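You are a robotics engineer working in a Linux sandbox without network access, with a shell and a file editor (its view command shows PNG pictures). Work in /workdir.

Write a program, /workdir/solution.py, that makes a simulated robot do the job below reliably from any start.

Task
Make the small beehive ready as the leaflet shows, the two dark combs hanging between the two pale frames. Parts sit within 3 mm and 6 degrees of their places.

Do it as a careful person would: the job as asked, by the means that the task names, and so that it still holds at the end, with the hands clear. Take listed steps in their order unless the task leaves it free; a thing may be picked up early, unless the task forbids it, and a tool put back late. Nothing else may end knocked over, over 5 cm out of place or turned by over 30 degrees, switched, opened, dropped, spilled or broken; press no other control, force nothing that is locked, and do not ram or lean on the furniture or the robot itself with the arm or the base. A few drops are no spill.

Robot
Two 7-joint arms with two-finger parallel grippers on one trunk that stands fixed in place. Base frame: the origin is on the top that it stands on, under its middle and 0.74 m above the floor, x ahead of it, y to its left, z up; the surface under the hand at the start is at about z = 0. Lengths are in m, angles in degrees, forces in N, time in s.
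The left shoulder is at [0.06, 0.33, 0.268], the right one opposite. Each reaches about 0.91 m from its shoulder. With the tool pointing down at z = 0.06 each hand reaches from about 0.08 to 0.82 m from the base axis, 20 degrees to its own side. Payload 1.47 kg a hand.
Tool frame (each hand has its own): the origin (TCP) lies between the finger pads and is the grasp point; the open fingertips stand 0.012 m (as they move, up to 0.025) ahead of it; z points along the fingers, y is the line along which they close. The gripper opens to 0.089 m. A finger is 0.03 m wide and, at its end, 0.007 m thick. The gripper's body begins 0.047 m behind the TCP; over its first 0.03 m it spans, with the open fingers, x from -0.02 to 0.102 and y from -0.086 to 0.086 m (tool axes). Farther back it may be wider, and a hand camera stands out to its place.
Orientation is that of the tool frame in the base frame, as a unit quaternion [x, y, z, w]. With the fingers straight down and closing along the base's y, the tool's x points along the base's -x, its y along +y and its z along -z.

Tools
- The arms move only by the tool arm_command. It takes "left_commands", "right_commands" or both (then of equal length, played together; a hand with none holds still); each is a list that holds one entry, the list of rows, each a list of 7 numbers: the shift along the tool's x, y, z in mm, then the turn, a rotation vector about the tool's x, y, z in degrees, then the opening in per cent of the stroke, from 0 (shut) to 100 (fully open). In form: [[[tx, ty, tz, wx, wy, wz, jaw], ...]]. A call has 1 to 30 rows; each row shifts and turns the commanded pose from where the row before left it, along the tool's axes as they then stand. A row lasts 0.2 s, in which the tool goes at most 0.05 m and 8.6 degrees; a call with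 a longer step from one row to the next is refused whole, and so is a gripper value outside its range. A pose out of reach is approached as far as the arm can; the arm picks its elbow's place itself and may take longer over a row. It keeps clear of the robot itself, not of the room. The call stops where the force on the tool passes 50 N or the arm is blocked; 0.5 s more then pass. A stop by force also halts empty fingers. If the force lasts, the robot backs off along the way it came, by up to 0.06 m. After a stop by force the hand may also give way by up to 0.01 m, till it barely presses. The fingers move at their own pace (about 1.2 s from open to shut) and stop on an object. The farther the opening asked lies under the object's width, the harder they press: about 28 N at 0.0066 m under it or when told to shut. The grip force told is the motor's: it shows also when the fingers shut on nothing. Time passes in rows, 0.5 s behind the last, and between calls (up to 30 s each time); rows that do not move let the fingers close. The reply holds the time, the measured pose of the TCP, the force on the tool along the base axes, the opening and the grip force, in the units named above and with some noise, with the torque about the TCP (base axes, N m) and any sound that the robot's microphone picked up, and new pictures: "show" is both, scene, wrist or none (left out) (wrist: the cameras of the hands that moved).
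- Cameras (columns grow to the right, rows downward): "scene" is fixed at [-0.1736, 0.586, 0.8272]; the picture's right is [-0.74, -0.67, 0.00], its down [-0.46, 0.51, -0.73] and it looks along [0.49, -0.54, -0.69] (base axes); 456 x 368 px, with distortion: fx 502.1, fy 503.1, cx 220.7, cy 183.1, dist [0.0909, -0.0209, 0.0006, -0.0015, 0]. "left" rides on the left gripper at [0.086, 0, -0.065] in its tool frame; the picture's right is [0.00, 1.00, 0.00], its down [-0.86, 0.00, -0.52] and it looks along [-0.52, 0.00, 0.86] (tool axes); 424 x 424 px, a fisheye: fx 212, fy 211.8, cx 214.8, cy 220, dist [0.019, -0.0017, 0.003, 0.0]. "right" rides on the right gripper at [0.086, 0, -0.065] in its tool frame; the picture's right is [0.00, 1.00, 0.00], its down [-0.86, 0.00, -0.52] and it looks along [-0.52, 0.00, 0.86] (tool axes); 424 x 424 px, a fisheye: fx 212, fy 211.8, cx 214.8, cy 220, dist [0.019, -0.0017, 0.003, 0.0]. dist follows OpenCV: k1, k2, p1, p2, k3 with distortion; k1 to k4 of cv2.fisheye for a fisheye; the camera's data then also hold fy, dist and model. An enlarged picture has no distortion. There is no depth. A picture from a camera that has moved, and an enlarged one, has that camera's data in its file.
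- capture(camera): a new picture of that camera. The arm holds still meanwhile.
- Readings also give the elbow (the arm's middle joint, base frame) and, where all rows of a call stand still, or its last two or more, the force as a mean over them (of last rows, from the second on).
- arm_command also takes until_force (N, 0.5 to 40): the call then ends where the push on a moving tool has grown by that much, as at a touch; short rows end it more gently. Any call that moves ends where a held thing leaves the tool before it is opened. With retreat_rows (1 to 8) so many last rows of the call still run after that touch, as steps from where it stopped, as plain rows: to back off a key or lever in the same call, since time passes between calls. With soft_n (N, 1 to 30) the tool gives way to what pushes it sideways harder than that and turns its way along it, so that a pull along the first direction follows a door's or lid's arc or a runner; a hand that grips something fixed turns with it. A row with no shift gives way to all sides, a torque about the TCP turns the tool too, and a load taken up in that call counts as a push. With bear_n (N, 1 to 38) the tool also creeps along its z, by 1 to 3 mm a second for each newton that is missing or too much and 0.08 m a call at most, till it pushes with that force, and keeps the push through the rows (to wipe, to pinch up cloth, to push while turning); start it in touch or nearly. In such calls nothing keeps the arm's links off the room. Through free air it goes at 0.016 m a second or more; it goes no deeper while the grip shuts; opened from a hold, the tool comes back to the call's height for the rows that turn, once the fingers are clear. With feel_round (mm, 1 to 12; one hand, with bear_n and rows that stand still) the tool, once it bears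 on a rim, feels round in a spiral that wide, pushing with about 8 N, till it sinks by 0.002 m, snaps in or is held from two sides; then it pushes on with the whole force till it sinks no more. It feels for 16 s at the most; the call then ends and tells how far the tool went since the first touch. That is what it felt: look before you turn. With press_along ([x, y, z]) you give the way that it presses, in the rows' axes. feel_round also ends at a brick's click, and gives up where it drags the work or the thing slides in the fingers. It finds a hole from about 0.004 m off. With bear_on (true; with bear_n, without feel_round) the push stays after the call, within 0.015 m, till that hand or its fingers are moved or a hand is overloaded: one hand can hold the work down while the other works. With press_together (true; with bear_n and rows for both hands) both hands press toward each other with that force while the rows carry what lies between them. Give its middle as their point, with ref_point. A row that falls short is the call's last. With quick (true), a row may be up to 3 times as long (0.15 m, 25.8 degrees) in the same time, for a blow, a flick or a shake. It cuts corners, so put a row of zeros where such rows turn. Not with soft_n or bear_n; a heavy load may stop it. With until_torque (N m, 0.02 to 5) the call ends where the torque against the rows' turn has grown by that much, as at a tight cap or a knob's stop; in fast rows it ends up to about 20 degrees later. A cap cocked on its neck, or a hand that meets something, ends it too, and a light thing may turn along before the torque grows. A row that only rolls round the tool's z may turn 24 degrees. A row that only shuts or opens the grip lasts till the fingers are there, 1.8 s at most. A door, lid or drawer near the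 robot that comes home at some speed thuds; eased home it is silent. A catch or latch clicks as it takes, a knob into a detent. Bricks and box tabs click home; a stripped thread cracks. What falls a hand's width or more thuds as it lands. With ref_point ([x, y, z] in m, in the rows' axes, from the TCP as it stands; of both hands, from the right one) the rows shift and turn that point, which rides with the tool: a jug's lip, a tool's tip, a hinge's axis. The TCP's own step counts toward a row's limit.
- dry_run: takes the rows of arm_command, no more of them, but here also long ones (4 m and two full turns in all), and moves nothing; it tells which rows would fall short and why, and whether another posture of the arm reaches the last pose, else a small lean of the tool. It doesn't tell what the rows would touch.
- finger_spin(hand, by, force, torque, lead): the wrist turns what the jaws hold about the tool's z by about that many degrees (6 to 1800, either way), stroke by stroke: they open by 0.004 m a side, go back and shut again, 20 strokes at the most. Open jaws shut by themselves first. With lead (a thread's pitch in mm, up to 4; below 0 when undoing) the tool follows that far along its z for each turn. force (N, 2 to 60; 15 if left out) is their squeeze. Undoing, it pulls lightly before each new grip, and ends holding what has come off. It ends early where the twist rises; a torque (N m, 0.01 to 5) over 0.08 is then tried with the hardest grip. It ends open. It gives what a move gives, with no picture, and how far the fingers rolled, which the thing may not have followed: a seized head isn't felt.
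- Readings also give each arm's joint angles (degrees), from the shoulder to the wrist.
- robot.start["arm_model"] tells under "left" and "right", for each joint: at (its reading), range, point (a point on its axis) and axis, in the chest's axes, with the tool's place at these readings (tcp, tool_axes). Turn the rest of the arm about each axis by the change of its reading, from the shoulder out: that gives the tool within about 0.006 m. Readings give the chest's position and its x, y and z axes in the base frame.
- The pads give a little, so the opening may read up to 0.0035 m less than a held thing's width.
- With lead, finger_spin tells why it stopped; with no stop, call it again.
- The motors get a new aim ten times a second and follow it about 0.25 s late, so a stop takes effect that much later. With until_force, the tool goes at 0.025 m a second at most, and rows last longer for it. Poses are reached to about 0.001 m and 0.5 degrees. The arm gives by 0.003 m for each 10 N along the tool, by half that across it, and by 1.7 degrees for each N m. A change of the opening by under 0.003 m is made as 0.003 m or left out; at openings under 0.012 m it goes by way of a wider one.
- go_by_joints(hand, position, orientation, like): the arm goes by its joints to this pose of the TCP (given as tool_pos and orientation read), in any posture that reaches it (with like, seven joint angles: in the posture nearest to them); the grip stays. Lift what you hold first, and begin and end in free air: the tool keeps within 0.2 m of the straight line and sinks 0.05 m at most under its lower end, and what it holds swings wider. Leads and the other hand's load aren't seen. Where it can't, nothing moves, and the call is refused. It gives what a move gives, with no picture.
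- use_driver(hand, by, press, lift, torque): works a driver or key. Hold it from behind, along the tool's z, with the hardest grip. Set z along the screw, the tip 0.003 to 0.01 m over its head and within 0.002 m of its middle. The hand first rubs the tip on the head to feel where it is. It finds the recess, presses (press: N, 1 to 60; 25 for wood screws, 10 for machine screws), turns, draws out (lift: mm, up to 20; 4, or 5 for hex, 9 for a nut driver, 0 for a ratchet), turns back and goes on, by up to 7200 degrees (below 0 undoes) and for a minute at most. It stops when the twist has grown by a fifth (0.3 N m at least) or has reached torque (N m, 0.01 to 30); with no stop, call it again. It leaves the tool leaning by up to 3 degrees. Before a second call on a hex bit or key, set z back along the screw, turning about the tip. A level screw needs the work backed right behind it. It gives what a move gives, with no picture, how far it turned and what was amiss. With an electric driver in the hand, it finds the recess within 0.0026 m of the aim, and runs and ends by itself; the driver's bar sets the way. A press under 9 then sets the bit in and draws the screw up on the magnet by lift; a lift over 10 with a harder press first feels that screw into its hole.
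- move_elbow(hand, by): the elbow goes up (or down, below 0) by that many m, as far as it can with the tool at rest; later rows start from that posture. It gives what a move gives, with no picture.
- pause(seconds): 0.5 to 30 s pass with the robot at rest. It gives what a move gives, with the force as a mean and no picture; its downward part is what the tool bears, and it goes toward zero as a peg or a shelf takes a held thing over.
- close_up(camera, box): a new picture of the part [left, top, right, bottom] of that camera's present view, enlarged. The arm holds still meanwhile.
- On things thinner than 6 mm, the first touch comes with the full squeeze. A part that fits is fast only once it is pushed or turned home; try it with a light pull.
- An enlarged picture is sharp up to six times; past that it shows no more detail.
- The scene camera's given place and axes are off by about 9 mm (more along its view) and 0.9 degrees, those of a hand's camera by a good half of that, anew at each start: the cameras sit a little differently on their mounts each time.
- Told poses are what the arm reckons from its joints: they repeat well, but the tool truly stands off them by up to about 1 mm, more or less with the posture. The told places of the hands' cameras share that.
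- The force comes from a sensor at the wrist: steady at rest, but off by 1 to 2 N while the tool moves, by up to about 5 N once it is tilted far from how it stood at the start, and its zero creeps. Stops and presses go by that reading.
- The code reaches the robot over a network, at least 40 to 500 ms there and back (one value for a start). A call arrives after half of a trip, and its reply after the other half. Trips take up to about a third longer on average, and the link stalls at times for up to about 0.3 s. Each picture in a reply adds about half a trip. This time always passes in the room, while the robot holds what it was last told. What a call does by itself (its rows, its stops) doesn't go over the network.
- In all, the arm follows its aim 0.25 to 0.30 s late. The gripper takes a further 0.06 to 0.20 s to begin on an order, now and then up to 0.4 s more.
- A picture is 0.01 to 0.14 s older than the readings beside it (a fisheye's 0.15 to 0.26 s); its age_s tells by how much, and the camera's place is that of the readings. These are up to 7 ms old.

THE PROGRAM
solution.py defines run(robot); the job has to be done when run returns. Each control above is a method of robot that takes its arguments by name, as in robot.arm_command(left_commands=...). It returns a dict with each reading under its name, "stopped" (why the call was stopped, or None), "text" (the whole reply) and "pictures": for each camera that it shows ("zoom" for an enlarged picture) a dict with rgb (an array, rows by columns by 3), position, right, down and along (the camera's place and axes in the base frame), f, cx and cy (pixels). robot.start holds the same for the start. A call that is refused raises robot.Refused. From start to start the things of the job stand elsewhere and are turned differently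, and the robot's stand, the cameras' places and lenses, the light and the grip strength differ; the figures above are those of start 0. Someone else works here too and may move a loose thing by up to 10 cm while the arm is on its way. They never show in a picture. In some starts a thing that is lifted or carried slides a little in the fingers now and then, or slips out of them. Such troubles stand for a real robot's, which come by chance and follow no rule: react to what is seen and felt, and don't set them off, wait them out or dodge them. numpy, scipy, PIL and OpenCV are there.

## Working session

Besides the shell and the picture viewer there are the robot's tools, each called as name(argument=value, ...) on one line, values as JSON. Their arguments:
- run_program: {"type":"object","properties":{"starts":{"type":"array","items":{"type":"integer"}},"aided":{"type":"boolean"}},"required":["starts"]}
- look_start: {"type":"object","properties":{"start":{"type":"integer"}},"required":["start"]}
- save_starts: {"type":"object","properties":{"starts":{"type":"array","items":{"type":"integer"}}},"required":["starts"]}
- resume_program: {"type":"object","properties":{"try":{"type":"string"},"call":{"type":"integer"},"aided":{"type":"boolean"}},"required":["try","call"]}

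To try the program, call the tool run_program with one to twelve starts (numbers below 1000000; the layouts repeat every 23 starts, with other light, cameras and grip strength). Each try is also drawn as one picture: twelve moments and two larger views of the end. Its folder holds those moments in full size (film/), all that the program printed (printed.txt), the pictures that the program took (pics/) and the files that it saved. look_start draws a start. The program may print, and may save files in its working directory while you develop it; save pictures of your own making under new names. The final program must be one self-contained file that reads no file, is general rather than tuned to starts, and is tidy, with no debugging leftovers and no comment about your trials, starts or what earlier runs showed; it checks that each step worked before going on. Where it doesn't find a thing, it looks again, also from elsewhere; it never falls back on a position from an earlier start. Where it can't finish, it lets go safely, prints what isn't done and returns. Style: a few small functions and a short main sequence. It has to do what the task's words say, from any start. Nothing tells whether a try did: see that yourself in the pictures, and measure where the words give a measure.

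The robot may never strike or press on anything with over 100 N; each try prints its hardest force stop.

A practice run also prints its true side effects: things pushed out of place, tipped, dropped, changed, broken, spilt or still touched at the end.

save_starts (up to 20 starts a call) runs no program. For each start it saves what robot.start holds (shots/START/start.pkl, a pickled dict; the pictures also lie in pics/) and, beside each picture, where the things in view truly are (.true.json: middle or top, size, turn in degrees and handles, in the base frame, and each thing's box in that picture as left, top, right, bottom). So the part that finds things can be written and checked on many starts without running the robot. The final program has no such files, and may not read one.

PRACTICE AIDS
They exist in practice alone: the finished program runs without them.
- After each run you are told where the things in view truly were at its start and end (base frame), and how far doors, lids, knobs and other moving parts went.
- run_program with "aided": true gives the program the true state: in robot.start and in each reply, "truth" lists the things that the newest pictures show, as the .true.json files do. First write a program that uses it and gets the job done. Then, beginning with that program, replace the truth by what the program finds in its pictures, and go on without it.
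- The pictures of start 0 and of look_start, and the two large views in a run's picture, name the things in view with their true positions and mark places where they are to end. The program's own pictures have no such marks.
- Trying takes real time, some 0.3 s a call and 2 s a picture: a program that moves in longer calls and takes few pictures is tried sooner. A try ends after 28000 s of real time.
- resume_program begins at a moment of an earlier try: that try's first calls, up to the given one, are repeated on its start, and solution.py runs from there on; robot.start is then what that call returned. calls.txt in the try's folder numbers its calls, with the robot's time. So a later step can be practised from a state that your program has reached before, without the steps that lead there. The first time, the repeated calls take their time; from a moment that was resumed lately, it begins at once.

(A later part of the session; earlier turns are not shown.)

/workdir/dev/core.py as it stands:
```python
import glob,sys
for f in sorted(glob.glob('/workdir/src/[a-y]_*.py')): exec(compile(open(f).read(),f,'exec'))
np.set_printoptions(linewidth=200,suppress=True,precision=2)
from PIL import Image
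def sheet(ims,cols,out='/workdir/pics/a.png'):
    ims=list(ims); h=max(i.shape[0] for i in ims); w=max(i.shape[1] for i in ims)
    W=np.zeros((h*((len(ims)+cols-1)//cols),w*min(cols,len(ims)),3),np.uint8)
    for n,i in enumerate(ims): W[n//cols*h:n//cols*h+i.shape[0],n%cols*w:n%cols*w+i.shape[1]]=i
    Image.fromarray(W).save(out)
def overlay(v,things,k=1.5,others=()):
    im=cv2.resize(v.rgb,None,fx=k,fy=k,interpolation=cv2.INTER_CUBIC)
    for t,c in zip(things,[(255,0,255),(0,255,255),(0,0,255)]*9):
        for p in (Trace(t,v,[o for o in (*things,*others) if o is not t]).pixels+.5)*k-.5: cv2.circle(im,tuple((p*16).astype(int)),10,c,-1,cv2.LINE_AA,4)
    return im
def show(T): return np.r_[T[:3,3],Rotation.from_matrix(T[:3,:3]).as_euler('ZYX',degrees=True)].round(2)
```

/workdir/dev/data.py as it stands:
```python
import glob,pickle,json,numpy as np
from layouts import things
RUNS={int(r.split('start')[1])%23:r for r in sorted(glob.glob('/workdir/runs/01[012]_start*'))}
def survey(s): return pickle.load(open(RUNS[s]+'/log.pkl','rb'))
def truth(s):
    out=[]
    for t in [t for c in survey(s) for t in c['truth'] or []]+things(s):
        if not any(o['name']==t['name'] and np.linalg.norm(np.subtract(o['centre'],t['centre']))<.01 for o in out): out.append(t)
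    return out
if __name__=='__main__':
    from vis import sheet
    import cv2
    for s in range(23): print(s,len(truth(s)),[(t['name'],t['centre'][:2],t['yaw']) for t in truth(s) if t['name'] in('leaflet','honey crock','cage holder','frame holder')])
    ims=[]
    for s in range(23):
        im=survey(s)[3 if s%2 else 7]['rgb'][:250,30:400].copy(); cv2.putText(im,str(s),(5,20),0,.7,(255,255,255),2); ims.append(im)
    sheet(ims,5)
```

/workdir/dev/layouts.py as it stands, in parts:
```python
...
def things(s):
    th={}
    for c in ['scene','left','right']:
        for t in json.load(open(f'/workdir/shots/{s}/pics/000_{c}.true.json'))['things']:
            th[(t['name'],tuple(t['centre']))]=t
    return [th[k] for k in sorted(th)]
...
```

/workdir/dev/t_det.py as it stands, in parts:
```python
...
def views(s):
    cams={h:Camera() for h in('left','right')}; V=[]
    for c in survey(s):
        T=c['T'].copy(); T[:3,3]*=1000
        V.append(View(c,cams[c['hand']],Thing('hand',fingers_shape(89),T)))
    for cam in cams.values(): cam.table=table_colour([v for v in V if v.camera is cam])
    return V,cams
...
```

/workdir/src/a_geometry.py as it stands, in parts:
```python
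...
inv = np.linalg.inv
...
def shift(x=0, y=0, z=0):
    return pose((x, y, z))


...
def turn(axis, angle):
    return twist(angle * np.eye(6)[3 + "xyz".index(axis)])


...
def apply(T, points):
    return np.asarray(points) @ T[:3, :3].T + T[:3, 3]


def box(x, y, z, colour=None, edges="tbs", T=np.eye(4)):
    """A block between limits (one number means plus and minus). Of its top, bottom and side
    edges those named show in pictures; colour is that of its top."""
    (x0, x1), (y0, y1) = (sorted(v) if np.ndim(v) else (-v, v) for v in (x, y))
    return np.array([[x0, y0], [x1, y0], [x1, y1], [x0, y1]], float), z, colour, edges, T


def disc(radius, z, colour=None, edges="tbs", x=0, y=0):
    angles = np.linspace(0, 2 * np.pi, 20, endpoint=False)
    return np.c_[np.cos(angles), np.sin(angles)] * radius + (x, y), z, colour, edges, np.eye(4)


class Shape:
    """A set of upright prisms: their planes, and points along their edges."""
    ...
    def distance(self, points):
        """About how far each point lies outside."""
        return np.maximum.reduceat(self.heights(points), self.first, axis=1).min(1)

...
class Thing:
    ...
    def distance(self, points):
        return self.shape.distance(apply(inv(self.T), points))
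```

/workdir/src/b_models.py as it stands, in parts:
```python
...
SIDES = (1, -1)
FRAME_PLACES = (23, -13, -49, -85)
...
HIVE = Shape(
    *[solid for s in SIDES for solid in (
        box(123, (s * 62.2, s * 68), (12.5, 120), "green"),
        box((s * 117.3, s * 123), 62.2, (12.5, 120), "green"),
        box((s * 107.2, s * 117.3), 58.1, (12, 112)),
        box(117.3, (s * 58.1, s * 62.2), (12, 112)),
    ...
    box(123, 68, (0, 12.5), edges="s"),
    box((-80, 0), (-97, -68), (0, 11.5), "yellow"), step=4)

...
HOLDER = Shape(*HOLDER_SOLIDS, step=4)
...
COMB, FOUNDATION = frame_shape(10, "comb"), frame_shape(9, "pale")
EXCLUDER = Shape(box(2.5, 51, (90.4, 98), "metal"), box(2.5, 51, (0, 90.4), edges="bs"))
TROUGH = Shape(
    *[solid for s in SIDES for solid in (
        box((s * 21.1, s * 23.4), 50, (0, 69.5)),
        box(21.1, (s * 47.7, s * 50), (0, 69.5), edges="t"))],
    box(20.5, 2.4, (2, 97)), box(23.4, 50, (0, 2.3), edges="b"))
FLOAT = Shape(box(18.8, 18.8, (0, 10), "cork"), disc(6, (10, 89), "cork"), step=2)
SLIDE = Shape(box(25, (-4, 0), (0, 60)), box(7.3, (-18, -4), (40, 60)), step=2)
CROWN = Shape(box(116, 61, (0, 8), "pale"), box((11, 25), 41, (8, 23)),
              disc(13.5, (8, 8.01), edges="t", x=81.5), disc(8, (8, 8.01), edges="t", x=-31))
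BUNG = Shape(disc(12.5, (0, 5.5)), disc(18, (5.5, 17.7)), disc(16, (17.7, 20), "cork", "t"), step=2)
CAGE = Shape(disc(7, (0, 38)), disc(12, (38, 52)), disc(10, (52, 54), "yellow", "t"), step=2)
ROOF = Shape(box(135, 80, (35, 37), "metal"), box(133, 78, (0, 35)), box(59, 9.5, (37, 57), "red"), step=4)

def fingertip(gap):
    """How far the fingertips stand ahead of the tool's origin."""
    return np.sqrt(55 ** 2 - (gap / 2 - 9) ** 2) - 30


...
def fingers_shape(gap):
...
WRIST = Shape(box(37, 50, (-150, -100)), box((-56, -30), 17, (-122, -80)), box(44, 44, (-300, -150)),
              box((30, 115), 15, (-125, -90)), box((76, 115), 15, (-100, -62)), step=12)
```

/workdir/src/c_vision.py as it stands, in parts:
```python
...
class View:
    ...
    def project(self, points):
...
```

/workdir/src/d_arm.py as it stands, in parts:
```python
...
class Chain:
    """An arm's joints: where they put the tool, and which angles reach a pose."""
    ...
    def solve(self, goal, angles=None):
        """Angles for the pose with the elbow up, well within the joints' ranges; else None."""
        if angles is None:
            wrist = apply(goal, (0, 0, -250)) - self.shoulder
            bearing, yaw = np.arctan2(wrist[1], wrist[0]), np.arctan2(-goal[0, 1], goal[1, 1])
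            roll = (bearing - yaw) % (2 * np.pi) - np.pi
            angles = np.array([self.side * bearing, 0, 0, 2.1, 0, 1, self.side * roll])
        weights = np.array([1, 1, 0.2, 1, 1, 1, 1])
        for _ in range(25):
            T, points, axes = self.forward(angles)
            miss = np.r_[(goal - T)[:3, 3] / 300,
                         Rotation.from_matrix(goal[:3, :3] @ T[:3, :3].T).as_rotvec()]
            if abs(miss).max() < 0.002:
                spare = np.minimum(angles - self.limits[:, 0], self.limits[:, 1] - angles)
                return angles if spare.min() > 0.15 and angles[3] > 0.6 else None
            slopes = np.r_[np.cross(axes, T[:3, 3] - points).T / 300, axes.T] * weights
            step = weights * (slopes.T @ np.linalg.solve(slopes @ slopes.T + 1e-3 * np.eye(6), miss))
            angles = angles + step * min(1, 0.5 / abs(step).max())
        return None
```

```bash
cd /workdir/src; python3 - <<'E'
p='b_models.py'; s=open(p).read()
s=s.replace('box((-80, 0), (-97, -68), (0, 11.5), "yellow")','box((-80, 0), (-97, -68), (0, 11.5))')
s=s.replace('''

def fingertip(gap):''','''CAGE_STAND = Shape(box(18, 52, (0, 8), "pale cork"), disc(12, (8, 50), y=-35))
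LEAFLET = Shape(box(210, (0, 3), (0, 297), T=shift(y=-96) @ turn("x", -27)),
                box(210, (3, 40), (0, 297), edges="", T=shift(y=-96) @ turn("x", -27)),
                box(210, (0, 96), (0, 150), edges=""), step=10)
STAND = Shape(*[disc(radius, z, x=60, y=330 * s) for s in SIDES for radius, z in ((64, (0, 180)), (85, (180, 340)))],
              disc(52, (0, 70)), box((-120, 64), 34, (0, 105)), box((-80, 20), 20, (105, 350)), step=15)


def fingertip(gap):''')
open(p,'w').write(s)
p='d_arm.py'; s=open(p).read()
s=s.replace("spare.min() > 0.15 and angles[3] > 0.6","spare.min() > 0.08 and angles[3] > 0.6")
open(p,'w').write(s)
E
cat > e_plan.py <<'E'

# ---------------------------------------------------------------- planning

CARRY = 155     # whatever travels keeps above this height


def down(yaw, lean=0):
    """The tool pointing down; a positive lean puts its camera on the upper side."""
    return turn("z", yaw) @ turn("y", 180 + lean)


class Grasp:
    """The tool's pose on a part, given by where the middle of the fingertips lies."""

    def __init__(self, tips, width, cost=0, margin=6):
        self.T, self.width, self.cost = tips @ shift(z=-fingertip(width)), width, cost
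        self.gap = max(14, round(width + margin))


def grasps(top, width, depth, yaws, leans, aside=0, margin=8):
    """Grasps from above whose lowest corner reaches that deep under the point top."""
    return [Grasp(shift(*top) @ shift(z=(15 - aside) * abs(np.sin(np.radians(lean))) - depth)
                  @ down(yaw, lean) @ shift(x=aside * np.sign(lean)), width, abs(lean), margin)
            for yaw in yaws for lean in sorted({*leans, *np.negative(leans)})]


def room(mover, things):
    """The least distance from a thing to the table and to other things."""
    points = apply(mover.T, mover.shape.points)
    least = points[:, 2].min()
    for thing in things:
        near = points[thing.distance_to_box(points) < 30]
        if len(near):
            theirs = apply(thing.T, thing.shape.points)
            theirs = theirs[mover.distance_to_box(theirs) < 30]
            least = min(least, thing.distance(near).min(), mover.distance(theirs).min(initial=30))
    return least


def hand_at(T, gap):
    return Thing("fingers", fingers_shape(round(gap)), T), Thing("wrist", WRIST, T)


def lowest(*things):
    return min(apply(thing.T, thing.shape.points)[:, 2].min() for thing in things)


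def backed(T, gap):
    """The pose drawn back along the tool till the hand is over everything."""
    return T @ shift(z=-max(60, (CARRY - lowest(*hand_at(T, gap))) / -T[2, 2]))


def lifted(T, grasp, shape):
    """The pose raised till the hand and its load are over everything."""
    load = Thing("load", shape, T @ inv(grasp))
    return shift(z=max(25, CARRY - lowest(load, *hand_at(T, 20)))) @ T


def strain(chain, poses, gap, things):
    """How awkward it is to pass through these poses; infinite where the arm can't."""
    angles, worst = None, 0
    for T in poses:
        angles = chain.solve(T, angles)
        if angles is None:
            return np.inf
        elbow, roll = np.degrees(angles[[3, 6]])
        worst = max(worst, max(elbow - 160, 60 - elbow, 0) + max(abs(roll) - 140, 0) / 3)
    fingers, wrist = (min(room(part, things) for part in parts)
                      for parts in zip(*[hand_at(T, gap) for T in poses]))
    if fingers < -1 or wrist < 4:
        return np.inf
    return worst + 3 * max(0, 8 - fingers) + 1.5 * max(0, 30 - wrist)


def station(chain, shape, T, grasp, things):
    """The strain of taking up or setting down a part at T."""
    tool = T @ grasp.T
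    if tool[2, 2] > -0.25:
        return np.inf
    poses = tool, tool @ shift(z=-50), backed(tool, grasp.gap), lifted(tool, grasp.T, shape)
    return strain(chain, poses, grasp.gap, things)


def choose(arms, shape, start, choices, goals, things, failed=()):
    """The easiest (strain, arm, grasp, goal) to bring a part from start to one of the goals."""
    best = np.inf, None, None, None
    for grasp, arm in product(sorted(choices, key=lambda g: g.cost), arms):
        cost = grasp.cost + 25 * list(failed).count((arm, grasp))
        if cost < best[0]:
            cost += station(arm.chain, shape, start, grasp, things)
        for goal in goals if cost < best[0] else ():
            total = cost + station(arm.chain, shape, goal, grasp, things)
            if total < best[0]:
                best = total, arm, grasp, goal
    return best
E
python3 - <<'E'
p='/workdir/src/a_geometry.py'; s=open(p).read()
s=s.rstrip()+'''

    def distance_to_box(self, points):
        local = apply(inv(self.T), points)
        return np.maximum(local - self.shape.high, self.shape.low - local).max(1)
'''
open(p,'w').write(s)
E
cat > ../dev/t_plan.py <<'E'
from core import *
from data import truth
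import pickle,time,sys
st=pickle.load(open('/workdir/shots/0/start.pkl','rb'))
class A:
    def __init__(s,h,side): s.name=h; s.chain=Chain(st['arm_model'][h],st['chest position'],side)
arms=[A('left',-1),A('right',1)]
LYING=shift(0,0,5)@turn('x',71)@shift(0,9,-30)
SH={'hive box':HIVE,'frame holder':HOLDER,'hive roof':ROOF,'crown board':CROWN,'leaflet':LEAFLET,'feeder trough':TROUGH,'entrance slide':SLIDE,'queen cage':CAGE,'cork float':FLOAT,'feed bung':BUNG,'cage holder':CAGE_STAND,'comb frame':COMB,'foundation frame':FOUNDATION,'queen excluder':EXCLUDER}
ROUND=range(0,360,30)
G={'queen excluder':grasps((0,0,98),5,17,(90,270),(0,12,24)),'feeder trough':grasps((0,0,97),4.8,20,(0,180),(0,12,24)),'cork float':grasps((0,0,90),12,16,(0,90,180,270),(0,12,24),aside=5),
'comb frame':grasps((0,0,88),20,7.5,(90,270),(0,10),margin=5),'foundation frame':grasps((0,0,88),18,7.5,(90,270),(0,10),margin=5),
'crown board':grasps((18,0,23),14,13,(90,270),(0,12,24)),'feed bung':grasps((0,0,20),36,12.5,ROUND,(0,12,24,32),aside=7),'queen cage':grasps((0,0,54),24,14,ROUND,(0,12,24,32),aside=7),'hive roof':grasps((0,0,57),19,17,(0,180),(0,12,24))}
EDGE=[Grasp(shift(0,-7,47)@turn('x',-a)@down(y),50,abs(a-35)/2) for a in(25,35,45,55,65,75,85) for y in(90,270)]
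KNOB=[Grasp(shift(0,-21,44)@turn('x',b)@down(y),14.6,abs(b-10)+(0 if y==90 else 40)) for b in(0,10,20,30) for y in(90,270)]
def spin(T,p): return [T@turn('z',a) for a in range(0,360,p)]
def world(s):
    W=[Thing('stand',STAND,np.eye(4))]
    for t in truth(s):
        if t['name'] in SH:
            T=shift(t['centre'][0]*1000,t['centre'][1]*1000,max(0,t['foot_top_z'][0])*1000)@turn('z',t['yaw'])
            W.append(Thing(t['name'],SH[t['name']],T@{'hive box':shift(0,14.5),'entrance slide':LYING}.get(t['name'],np.eye(4))))
    return W
if __name__=='__main__':
  for s in map(int,sys.argv[1:]):
    W=world(s); g=lambda n:[t for t in W if t.name==n]; H=g('hive box')[0].T; K=g('frame holder')[0].T; t0=time.time(); out=[]
    fo,co,fl=g('foundation frame'),g('comb frame'),g('cork float'); sl=g('entrance slide')[0]
    steps=[(g('queen excluder')[0],None,spin(H@shift(48,0,12),180)),(g('feeder trough')[0],None,spin(H@shift(81.5,0,12),180)),(fl[0],None,spin(H@shift(81.5,25,14.3),90)),(fl[1],None,spin(H@shift(81.5,-25,14.3),90)),
      *[(f,None,spin(H@shift(x,0,22.5),180)) for f,x in zip((fo[0],co[0],co[1],fo[1]),FRAME_PLACES)],(sl,EDGE,[T@shift(0,2,0) for T in spin(K@shift(-104.8,0,12)@turn('z',90),180)]),(sl,KNOB,[H@shift(-40,-68.8,11.5)]),
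      (g('crown board')[0],None,[H@shift(0,0,112)]),(g('feed bung')[0],None,spin(H@shift(81.5,0,114.5),30)),(g('queen cage')[0],None,spin(H@shift(-31,0,82),30)),(g('hive roof')[0],None,spin(H@shift(0,0,106),180))]
    for p,gs,goals in steps:
        c,a,gr,goal=choose(arms,p.shape,p.T,gs or G[p.name],goals,[t for t in W if t is not p])
        out.append(p.name.split()[-1][:4]+(':--------' if a is None else f':{a.name[0]}{c:3.0f}/{gr.cost:<3.0f}')); p.T=goals[0] if a is None else goal
    print('%2d'%s,*out,round(time.time()-t0),flush=True)
E
cd ../dev; export OMP_NUM_THREADS=1 OPENBLAS_NUM_THREADS=1; (python3 t_plan.py $(seq 0 11) > /tmp/a.txt &  python3 t_plan.py $(seq 12 22) > /tmp/b.txt; wait); cat /tmp/a.txt /tmp/b.txt
```

```text
 0 excl:l 14/0   trou:l 13/12  floa:r 19/0   floa:l 19/0   fram:r 28/0   fram:l 42/10  fram:r 19/0   fram:r 30/0   slid:l 57/15  slid:r 30/10  boar:l  0/0   bung:r 16/0   cage:r 39/12  roof:r  0/0   7
 1 excl:l 18/12  trou:l 13/0   floa:l 28/0   floa:l 38/12  fram:r 42/10  fram:l 44/10  fram:r 26/0   fram:l 37/10  slid:l 16/5   slid:-------- boar:l  6/0   bung:r 22/0   cage:l 62/32  roof:l  0/0   7
 2 excl:l  8/0   trou:l  0/0   floa:l 19/0   floa:l 30/0   fram:l 28/0   fram:l 30/0   fram:r 19/0   fram:r 24/0   slid:l 39/15  slid:l  9/0   boar:r 22/12  bung:r 27/0   cage:r 17/0   roof:r  0/0   9
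 3 excl:r  0/0   trou:l 12/12  floa:r 19/0   floa:r 19/0   fram:l 29/0   fram:l 30/0   fram:l 19/0   fram:l 24/0   slid:l 62/5   slid:-------- boar:r 54/24  bung:r 16/0   cage:r 23/0   roof:r  0/0   9
 4 excl:l  7/0   trou:l  0/0   floa:l 19/0   floa:l 19/0   fram:l 47/10  fram:l 40/10  fram:l 39/10  fram:l 39/10  slid:-------- slid:-------- boar:l  0/0   bung:r 26/0   cage:r 17/0   roof:r  0/0   8
 5 excl:r  0/0   trou:r  0/0   floa:l 31/12  floa:l 19/0   fram:l 31/0   fram:l 29/0   fram:l 19/0   fram:r 26/0   slid:l 46/10  slid:r  5/0   boar:r  9/0   bung:r 47/24  cage:r 17/0   roof:r  0/0   7
 6 excl:l  7/0   trou:l  0/0   floa:l 19/0   floa:l 19/0   fram:l 37/10  fram:l 38/10  fram:r 19/0   fram:l 32/10  slid:-------- slid:r 69/20  boar:l  0/0   bung:l 16/0   cage:r 36/12  roof:r  0/0   7
 7 excl:l  6/0   trou:l 10/0   floa:l 25/0   floa:l 32/0   fram:l 37/10  fram:l 33/0   fram:l 30/10  fram:l 31/10  slid:-------- slid:l 23/10  boar:r  0/0   bung:r 18/0   cage:r 43/12  roof:l  0/0   7
 8 excl:l  7/0   trou:l 15/0   floa:l 19/0   floa:l 19/0   fram:r 29/0   fram:r 36/0   fram:r 19/0   fram:r 24/0   slid:l  9/5   slid:l 13/0   boar:l  6/0   bung:l 58/24  cage:r 56/32  roof:r  0/0   5
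 9 excl:r  8/0   trou:l  0/0   floa:l 19/0   floa:r 20/0   fram:l 28/0   fram:l 39/0   fram:l 19/0   fram:l 28/0   slid:-------- slid:l 19/0   boar:r 41/12  bung:r 17/0   cage:r 31/12  roof:r  6/0   10
10 excl:r  7/0   trou:l  0/0   floa:l 19/0   floa:r 62/24  fram:l 27/0   fram:r 28/0   fram:r 19/0   fram:r 24/0   slid:l 27/5   slid:r 60/50  boar:r  8/0   bung:r 42/12  cage:r 28/0   roof:r  0/0   5
11 excl:l 15/0   trou:l  0/0   floa:l 19/0   floa:l 19/0   fram:l 42/10  fram:l 44/10  fram:r 20/0   fram:l 38/10  slid:l 27/5   slid:r 66/20  boar:l  0/0   bung:l 20/0   cage:r 18/0   roof:r  0/0   6
12 excl:l  0/0   trou:l  0/0   floa:l 54/24  floa:l 19/0   fram:l 32/0   fram:l 34/0   fram:l 29/10  fram:l 38/10  slid:l  9/5   slid:l  7/0   boar:l  0/0   bung:r 36/12  cage:l 49/32  roof:r  0/0   5
13 excl:l 13/12  trou:l  0/0   floa:l 22/0   floa:l 19/0   fram:l 41/10  fram:l 42/10  fram:l 30/10  fram:l 35/10  slid:l 10/5   slid:l 19/0   boar:l  1/0   bung:l 16/0   cage:l 20/0   roof:r  0/0   7
14 excl:l  3/0   trou:l  0/0   floa:l 19/0   floa:l 19/0   fram:l 42/10  fram:l 37/0   fram:r 26/0   fram:l 35/10  slid:l 47/5   slid:l 19/10  boar:l  2/0   bung:l 16/0   cage:r 17/0   roof:r  0/0   5
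15 excl:r  0/0   trou:l  0/0   floa:r 19/0   floa:l 19/0   fram:r 31/0   fram:r 32/0   fram:l 19/0   fram:l 24/0   slid:-------- slid:l 37/10  boar:r 25/12  bung:r 40/12  cage:r 19/0   roof:r  0/0   8
16 excl:r 12/0   trou:l  2/0   floa:l 19/0   floa:l 20/0   fram:r 27/0   fram:r 28/0   fram:r 19/0   fram:r 24/0   slid:-------- slid:r 23/0   boar:l  0/0   bung:r 57/24  cage:r 33/0   roof:r  0/0   7
17 excl:l 15/0   trou:l 12/12  floa:r 35/0   floa:r 45/12  fram:l 30/0   fram:l 31/0   fram:l 19/0   fram:l 24/0   slid:-------- slid:-------- boar:r 51/12  bung:r 31/0   cage:r 31/0   roof:r 10/0   10
18 excl:r  0/0   trou:r  0/0   floa:l 22/0   floa:r 64/0   fram:l 28/0   fram:l 30/0   fram:l 19/0   fram:l 24/0   slid:r 51/0   slid:r 27/10  boar:r 32/24  bung:r 16/0   cage:r 65/32  roof:r  0/0   5
19 excl:r  0/0   trou:l  0/0   floa:r 29/0   floa:l 29/0   fram:l 28/0   fram:r 30/0   fram:l 19/0   fram:r 24/0   slid:l 22/10  slid:r  9/0   boar:r 32/24  bung:r 18/0   cage:r 17/0   roof:r  0/0   8
20 excl:l  6/0   trou:l 15/12  floa:r 67/24  floa:r 42/12  fram:l 27/0   fram:l 32/0   fram:l 19/0   fram:l 24/0   slid:-------- slid:r 19/10  boar:r 25/0   bung:r 42/24  cage:r 22/0   roof:r  6/0   9
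21 excl:l  7/0   trou:l 13/0   floa:l 44/12  floa:l 47/0   fram:l 30/0   fram:l 29/0   fram:l 19/0   fram:l 24/0   slid:l 19/5   slid:l 15/0   boar:l  0/0   bung:r 53/24  cage:r 17/0   roof:r  0/0   6
22 excl:l  0/0   trou:l  0/0   floa:l 19/0   floa:l 19/0   fram:l 45/0   fram:l 32/0   fram:l 41/10  fram:l 35/10  slid:-------- slid:-------- boar:l  0/0   bung:l 16/0   cage:r 17/0   roof:l  0/0   11
```

```bash
cd /workdir/dev; cat > t_slide.py <<'E'
from t_plan import *
EDGE=[g for y in(-8,-18) for g in grasps((0,y,15),50,13,(90,270),(0,12,24,36,48),margin=10)]
for g in EDGE: g.T=inv(LYING)@g.T
for s in range(23):
    W=world(s); g=lambda n:[t for t in W if t.name==n]; H=g('hive box')[0].T; sl=g('entrance slide')[0]
    W=[t for t in W if t.name in('stand','hive box','frame holder','leaflet','hive roof','crown board','feed bung','queen cage','cage holder')]
    o=[]
    for a in arms:
        c,i=min((gr.cost+station(a.chain,SLIDE,sl.T,gr,W),i) for i,gr in enumerate(EDGE)); o.append(f'pick {a.name[0]} {c:4.0f} lean {EDGE[i].cost:2d} |')
    for a in arms:
        c,i=min((gr.cost+station(a.chain,SLIDE,H@shift(-40,-68.8,11.5),gr,W),i) for i,gr in enumerate(KNOB)); o.append(f'ins {a.name[0]} {c:4.0f} k{i} |')
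    print('%2d'%s,*o)
E
python3 t_slide.py; cat > t2.py <<'E'
from t_det import *
ims=[]
for s,p in((20,(229,199,10)),(14,(292,-257,20)),(5,(320,-682,30))):
    V,c=views(s)
    for v in sorted(V,key=lambda v:norm(v.T[:2,3]-p[:2]))[:2]:
        u,w=v.project(np.array(p,float)).astype(int); ims.append(cv2.resize(v.rgb[max(0,w-40):w+40,max(0,u-40):u+40],(280,280),interpolation=cv2.INTER_CUBIC))
sheet(ims,6)
E
python3 t2.py
```

```text
 0 pick l   23 lean  0 | pick r   83 lean 36 | ins l    3 k2 | ins r    5 k2 |
 1 pick l   13 lean  0 | pick r  inf lean 48 | ins l   30 k0 | ins r   13 k2 |
 2 pick l   13 lean  0 | pick r   13 lean  0 | ins l    3 k2 | ins r    3 k2 |
 3 pick l   13 lean  0 | pick r   13 lean  0 | ins l   25 k0 | ins r  inf k0 |
 4 pick l   37 lean 24 | pick r  inf lean 48 | ins l  inf k0 | ins r   23 k0 |
 5 pick l   13 lean  0 | pick r   13 lean  0 | ins l   23 k0 | ins r    3 k2 |
 6 pick l  inf lean 48 | pick r  inf lean 48 | ins l  inf k0 | ins r    6 k2 |
 7 pick l  inf lean 48 | pick r  inf lean 48 | ins l   23 k0 | ins r   24 k0 |
 8 pick l   14 lean  0 | pick r  inf lean 48 | ins l    3 k2 | ins r   13 k2 |
 9 pick l   13 lean  0 | pick r   13 lean  0 | ins l    6 k2 | ins r    3 k2 |
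10 pick l   13 lean  0 | pick r   27 lean  0 | ins l    7 k2 | ins r    3 k2 |
11 pick l   13 lean  0 | pick r  inf lean 48 | ins l    3 k2 | ins r   10 k2 |
12 pick l   13 lean  0 | pick r  inf lean 48 | ins l    3 k2 | ins r   12 k2 |
13 pick l   13 lean  0 | pick r  inf lean 48 | ins l    3 k2 | ins r    3 k2 |
14 pick l   13 lean  0 | pick r  inf lean 48 | ins l   16 k0 | ins r   16 k0 |
15 pick l   47 lean 24 | pick r   47 lean  0 | ins l   21 k0 | ins r  inf k0 |
16 pick l   37 lean 24 | pick r   37 lean 24 | ins l    3 k2 | ins r    7 k2 |
17 pick l  inf lean 48 | pick r   43 lean  0 | ins l  inf k0 | ins r  inf k0 |
18 pick l   28 lean  0 | pick r   13 lean  0 | ins l   24 k0 | ins r   27 k4 |
19 pick l   13 lean  0 | pick r  inf lean 48 | ins l    3 k2 | ins r    3 k2 |
20 pick l  inf lean 48 | pick r  inf lean 48 | ins l   24 k0 | ins r   16 k0 |
21 pick l   13 lean  0 | pick r  inf lean 48 | ins l   15 k2 | ins r  inf k0 |
22 pick l  inf lean 48 | pick r  inf lean 48 | ins l  inf k0 | ins r   40 k0 |
```

View /workdir/pics/a.png

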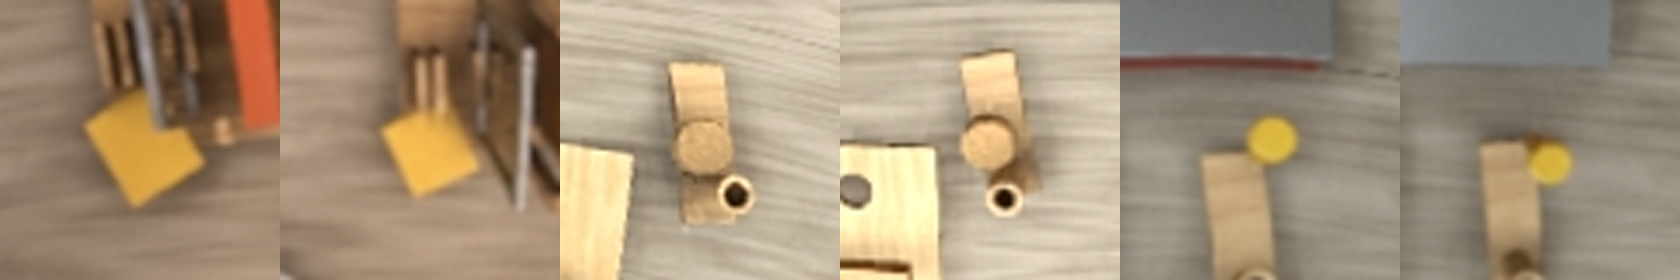

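```bash
cd /workdir; ls . src dev runs | head -120; wc -l src/*.py dev/*.py; cat src/a_geometry.py src/b_models.py
```

```text
.:
dev
pics
runs
shots
solution.py
src
start0

dev:
calib0.py
calib1.py
calib2.py
calib3.py
col.py
core.py
data.py
dump.py
layouts.py
lib0.py
lib1.py
m_grip.py
m_hive.py
m_left.py
m_right.py
mont.py
rep.py
sv.py
t2.py
t_crown.py
t_det.py
t_ik.py
t_plan.py
t_slide.py
vis.py

runs:
002_start1
004_start0
005_start0
006_start0
007_start0
008_start0
009_start0
010_start1
010_start2
010_start3
010_start4
011_start10
011_start11
011_start12
011_start13
011_start14
011_start15
011_start23
011_start5
011_start6
011_start7
011_start8
011_start9
012_start16
012_start17
012_start18
012_start19
012_start20
012_start21
012_start22

src:
a_geometry.py
b_models.py
c_vision.py
d_arm.py
e_plan.py
  129 src/a_geometry.py
   78 src/b_models.py
  248 src/c_vision.py
   48 src/d_arm.py
   95 src/e_plan.py
   43 dev/calib0.py
   20 dev/calib1.py
   21 dev/calib2.py
   19 dev/calib3.py
   35 dev/col.py
   15 dev/core.py
   17 dev/data.py
    7 dev/dump.py
   31 dev/layouts.py
   59 dev/lib0.py
   83 dev/lib1.py
   10 dev/m_grip.py
   24 dev/m_hive.py
   45 dev/m_left.py
   16 dev/m_right.py
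   14 dev/mont.py
   11 dev/rep.py
    7 dev/sv.py
    7 dev/t2.py
   12 dev/t_crown.py
   53 dev/t_det.py
   10 dev/t_ik.py
   34 dev/t_plan.py
   12 dev/t_slide.py
  137 dev/vis.py
 1340 total
"""Assemble the small beehive in the order of its leaflet.

Every thing is a small solid model. It is found by its colours in the hand cameras' pictures
and then fitted to their edges. Lengths are in mm, angles in degrees, poses are 4 x 4 matrices.
"""
from functools import cached_property, lru_cache
from itertools import product

import cv2
import numpy as np
from scipy.optimize import least_squares
from scipy.spatial.transform import Rotation

inv = np.linalg.inv
norm = np.linalg.norm


# ---------------------------------------------------------------- geometry

def pose(position=(0, 0, 0), axes=np.eye(3)):
    T = np.eye(4)
    T[:3, :3], T[:3, 3] = axes, position
    return T


def shift(x=0, y=0, z=0):
    return pose((x, y, z))


def twist(step):
    """The pose of a shift and a rotation vector."""
    return pose(step[:3], Rotation.from_rotvec(step[3:], degrees=True).as_matrix())


def turn(axis, angle):
    return twist(angle * np.eye(6)[3 + "xyz".index(axis)])


def between(A, B):
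    """The shift and the rotation vector that lead from A to B, in A's axes."""
    T = inv(A) @ B
    return np.r_[T[:3, 3], Rotation.from_matrix(T[:3, :3]).as_rotvec(degrees=True)]


def apply(T, points):
    return np.asarray(points) @ T[:3, :3].T + T[:3, 3]


def box(x, y, z, colour=None, edges="tbs", T=np.eye(4)):
    """A block between limits (one number means plus and minus). Of its top, bottom and side
    edges those named show in pictures; colour is that of its top."""
    (x0, x1), (y0, y1) = (sorted(v) if np.ndim(v) else (-v, v) for v in (x, y))
    return np.array([[x0, y0], [x1, y0], [x1, y1], [x0, y1]], float), z, colour, edges, T


def disc(radius, z, colour=None, edges="tbs", x=0, y=0):
    angles = np.linspace(0, 2 * np.pi, 20, endpoint=False)
    return np.c_[np.cos(angles), np.sin(angles)] * radius + (x, y), z, colour, edges, np.eye(4)


class Shape:
    """A set of upright prisms: their planes, and points along their edges."""

    def __init__(self, *solids, step=3):
        self.solids, planes, samples = solids, [], []
        up = np.array([0, 0, 1.0])
        for outline, (z0, z1), _, edges, T in solids:
            R = T[:3, :3]
            low, high = (np.c_[outline, np.full(len(outline), z)] for z in (z0, z1))
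            sides = np.roll(low, -1, 0) - low
            normals = np.cross(sides, up) / norm(sides, axis=1)[:, None]
            planes.append(np.r_[np.c_[normals, -(normals * low).sum(1)],
                                [[*up, -z1], [*-up, z0]]] @ inv(T))
            for i, normal in enumerate(normals):
                for kind, first, way, other in (("t", high[i], sides[i], up),
                                                ("b", low[i], sides[i], -up),
                                                ("s", low[i], high[i] - low[i], normals[i - 1])):
                    count = max(1, round(norm(way) / step))
                    samples += [[*apply(T, first + way * (k + 0.5) / count), *R @ way / norm(way),
                                 *R @ normal, *R @ other, kind in edges] for k in range(count)]
        self.first = np.cumsum([0] + [len(p) for p in planes[:-1]])
        self.planes = np.concatenate(planes)
        self.points, self.ways, self.left, self.right, shown = np.split(np.array(samples),
                                                                        [3, 6, 9, 12], axis=1)
        self.shown = shown[:, 0] > 0
        self.low, self.high = self.points.min(0), self.points.max(0)
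        self.middle = (self.low + self.high) / 2
        self.radius = norm(self.high - self.middle)

    def heights(self, points):
        return points @ self.planes[:, :3].T + self.planes[:, 3]

    def distance(self, points):
        """About how far each point lies outside."""
        return np.maximum.reduceat(self.heights(points), self.first, axis=1).min(1)

    def hides(self, eye, points):
        """Which points the shape hides from the eye."""
        here, there = self.heights(points) + 0.2, self.heights(eye) + 0.2
        part = here / (here - there + 1e-9)
        enter = np.maximum.reduceat(np.where(here > there, part, 0), self.first, axis=1)
        leave = np.minimum.reduceat(np.where(here <= there, part, 1), self.first, axis=1)
        return (np.maximum(enter, 0) < leave).any(1)

    def facing(self, eye):
        """The edge points that face the eye; of round sides only the outline."""
        left, right = (((eye - self.points) * n).sum(1) > 0 for n in (self.left, self.right))
        sharp = (self.left * self.right).sum(1) < 0.5
        return np.flatnonzero(self.shown & np.where(sharp, left | right, left != right))


class Thing:
    def __init__(self, name, shape, T=None):
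        self.name, self.shape, self.T = name, shape, T

    @property
    def middle(self):
        return apply(self.T, self.shape.middle)

    def hides(self, eye, points):
        back = inv(self.T)
        return self.shape.hides(apply(back, eye), apply(back, points))

    def distance(self, points):
        return self.shape.distance(apply(inv(self.T), points))

    def distance_to_box(self, points):
        local = apply(inv(self.T), points)
        return np.maximum(local - self.shape.high, self.shape.low - local).max(1)

# ---------------------------------------------------------------- the things

SIDES = (1, -1)
FRAME_PLACES = (23, -13, -49, -85)
HOLDER_PLACES = (100, 60, 20, -20)

HIVE = Shape(
    *[solid for s in SIDES for solid in (
        box(123, (s * 62.2, s * 68), (12.5, 120), "green"),
        box((s * 117.3, s * 123), 62.2, (12.5, 120), "green"),
        box((s * 107.2, s * 117.3), 58.1, (12, 112)),
        box(117.3, (s * 58.1, s * 62.2), (12, 112)),
        box(107.2, (s * 52.2, s * 58.1), (12, 100.5)),
        *[box(x, (s * 52.3, s * 57.7), (100.5, 106.8))
          for x in ((33.3, 107), (-2.7, 12.5), (-38.7, -23.5), (-74.7, -59.5), (-107, -95.5))],
        *[box(x, (s * 46.5, s * 52.2), (12, 99.5)) for x in ((39.9, 44.7), (51.3, 56.1))],
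        box((-40 + s * 26.3, -40 + s * 32), (-76.5, -68), (11.5, 49.5)),
        box((-40 + s * 19.1, -40 + s * 26.3), (-76.5, -73.7), (11.5, 49.5)))],
    box(123, 68, (0, 12.5), edges="s"),
    box((-80, 0), (-97, -68), (0, 11.5)), step=4)

HOLDER_SOLIDS = (
    box(120, 63.7, (0, 12)),
    *[solid for s in SIDES for solid in (
        box((-44, 120), (s * 50.5, s * 62), (86, 96)),
        *[box((x - 5, x + 5), (s * 50.5, s * 62), (12, 86), edges="") for x in (-39, 115)],
        *[box((x - 3, x + 3), (s * 50.5, s * 63), (96, 101), edges="") for x in (-40, 0, 40, 80)],
        *[box((x + s * 3.6, x + s * 8.3), 19.7, (12, 34)) for x in (-104.8, -67.5)])])
HOLDER = Shape(*HOLDER_SOLIDS, step=4)
FULL_HOLDER = Shape(*HOLDER_SOLIDS, box((-70, -65), 51, (12, 110)),
                    *[box((x - 9.5, x + 9.5), 57, (96, 106), "comb pale") for x in HOLDER_PLACES],
                    *[box((x - 4, x + 4), 48, (18, 96), edges="") for x in HOLDER_PLACES], step=4)


def frame_shape(half_width, colour):
    return Shape(box(half_width, 57, (78, 88), colour), box(6, 48, (0, 78)))


COMB, FOUNDATION = frame_shape(10, "comb"), frame_shape(9, "pale")
EXCLUDER = Shape(box(2.5, 51, (90.4, 98), "metal"), box(2.5, 51, (0, 90.4), edges="bs"))
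TROUGH = Shape(
    *[solid for s in SIDES for solid in (
        box((s * 21.1, s * 23.4), 50, (0, 69.5)),
        box(21.1, (s * 47.7, s * 50), (0, 69.5), edges="t"))],
    box(20.5, 2.4, (2, 97)), box(23.4, 50, (0, 2.3), edges="b"))
FLOAT = Shape(box(18.8, 18.8, (0, 10), "cork"), disc(6, (10, 89), "cork"), step=2)
SLIDE = Shape(box(25, (-4, 0), (0, 60)), box(7.3, (-18, -4), (40, 60)), step=2)
CROWN = Shape(box(116, 61, (0, 8), "pale"), box((11, 25), 41, (8, 23)),
              disc(13.5, (8, 8.01), edges="t", x=81.5), disc(8, (8, 8.01), edges="t", x=-31))
BUNG = Shape(disc(12.5, (0, 5.5)), disc(18, (5.5, 17.7)), disc(16, (17.7, 20), "cork", "t"), step=2)
CAGE = Shape(disc(7, (0, 38)), disc(12, (38, 52)), disc(10, (52, 54), "yellow", "t"), step=2)
ROOF = Shape(box(135, 80, (35, 37), "metal"), box(133, 78, (0, 35)), box(59, 9.5, (37, 57), "red"), step=4)
CAGE_STAND = Shape(box(18, 52, (0, 8), "pale cork"), disc(12, (8, 50), y=-35))
LEAFLET = Shape(box(210, (0, 3), (0, 297), T=shift(y=-96) @ turn("x", -27)),
                box(210, (3, 40), (0, 297), edges="", T=shift(y=-96) @ turn("x", -27)),
                box(210, (0, 96), (0, 150), edges=""), step=10)
STAND = Shape(*[disc(radius, z, x=60, y=330 * s) for s in SIDES for radius, z in ((64, (0, 180)), (85, (180, 340)))],
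              disc(52, (0, 70)), box((-120, 64), 34, (0, 105)), box((-80, 20), 20, (105, 350)), step=15)


def fingertip(gap):
    """How far the fingertips stand ahead of the tool's origin."""
    return np.sqrt(55 ** 2 - (gap / 2 - 9) ** 2) - 30


@lru_cache(maxsize=None)
def fingers_shape(gap):
    tip, half = fingertip(gap), gap / 2
    return Shape(*[solid for s in SIDES for solid in (
        box(15, (s * half, s * (half + 7)), (tip - 40, tip)),
        box(8, (s * half, s * (half + 14)), (tip - 42, tip - 9)),
        box(15, (s * half, s * (half + 30)), (-47, tip - 42)),
        box(15, (s * half, s * (half + 52)), (-75, tip - 58)))], box((-20, 30), 50, (-100, -47)), step=6)


WRIST = Shape(box(37, 50, (-150, -100)), box((-56, -30), 17, (-122, -80)), box(44, 44, (-300, -150)),
              box((30, 115), 15, (-125, -90)), box((76, 115), 15, (-100, -62)), step=12)
```

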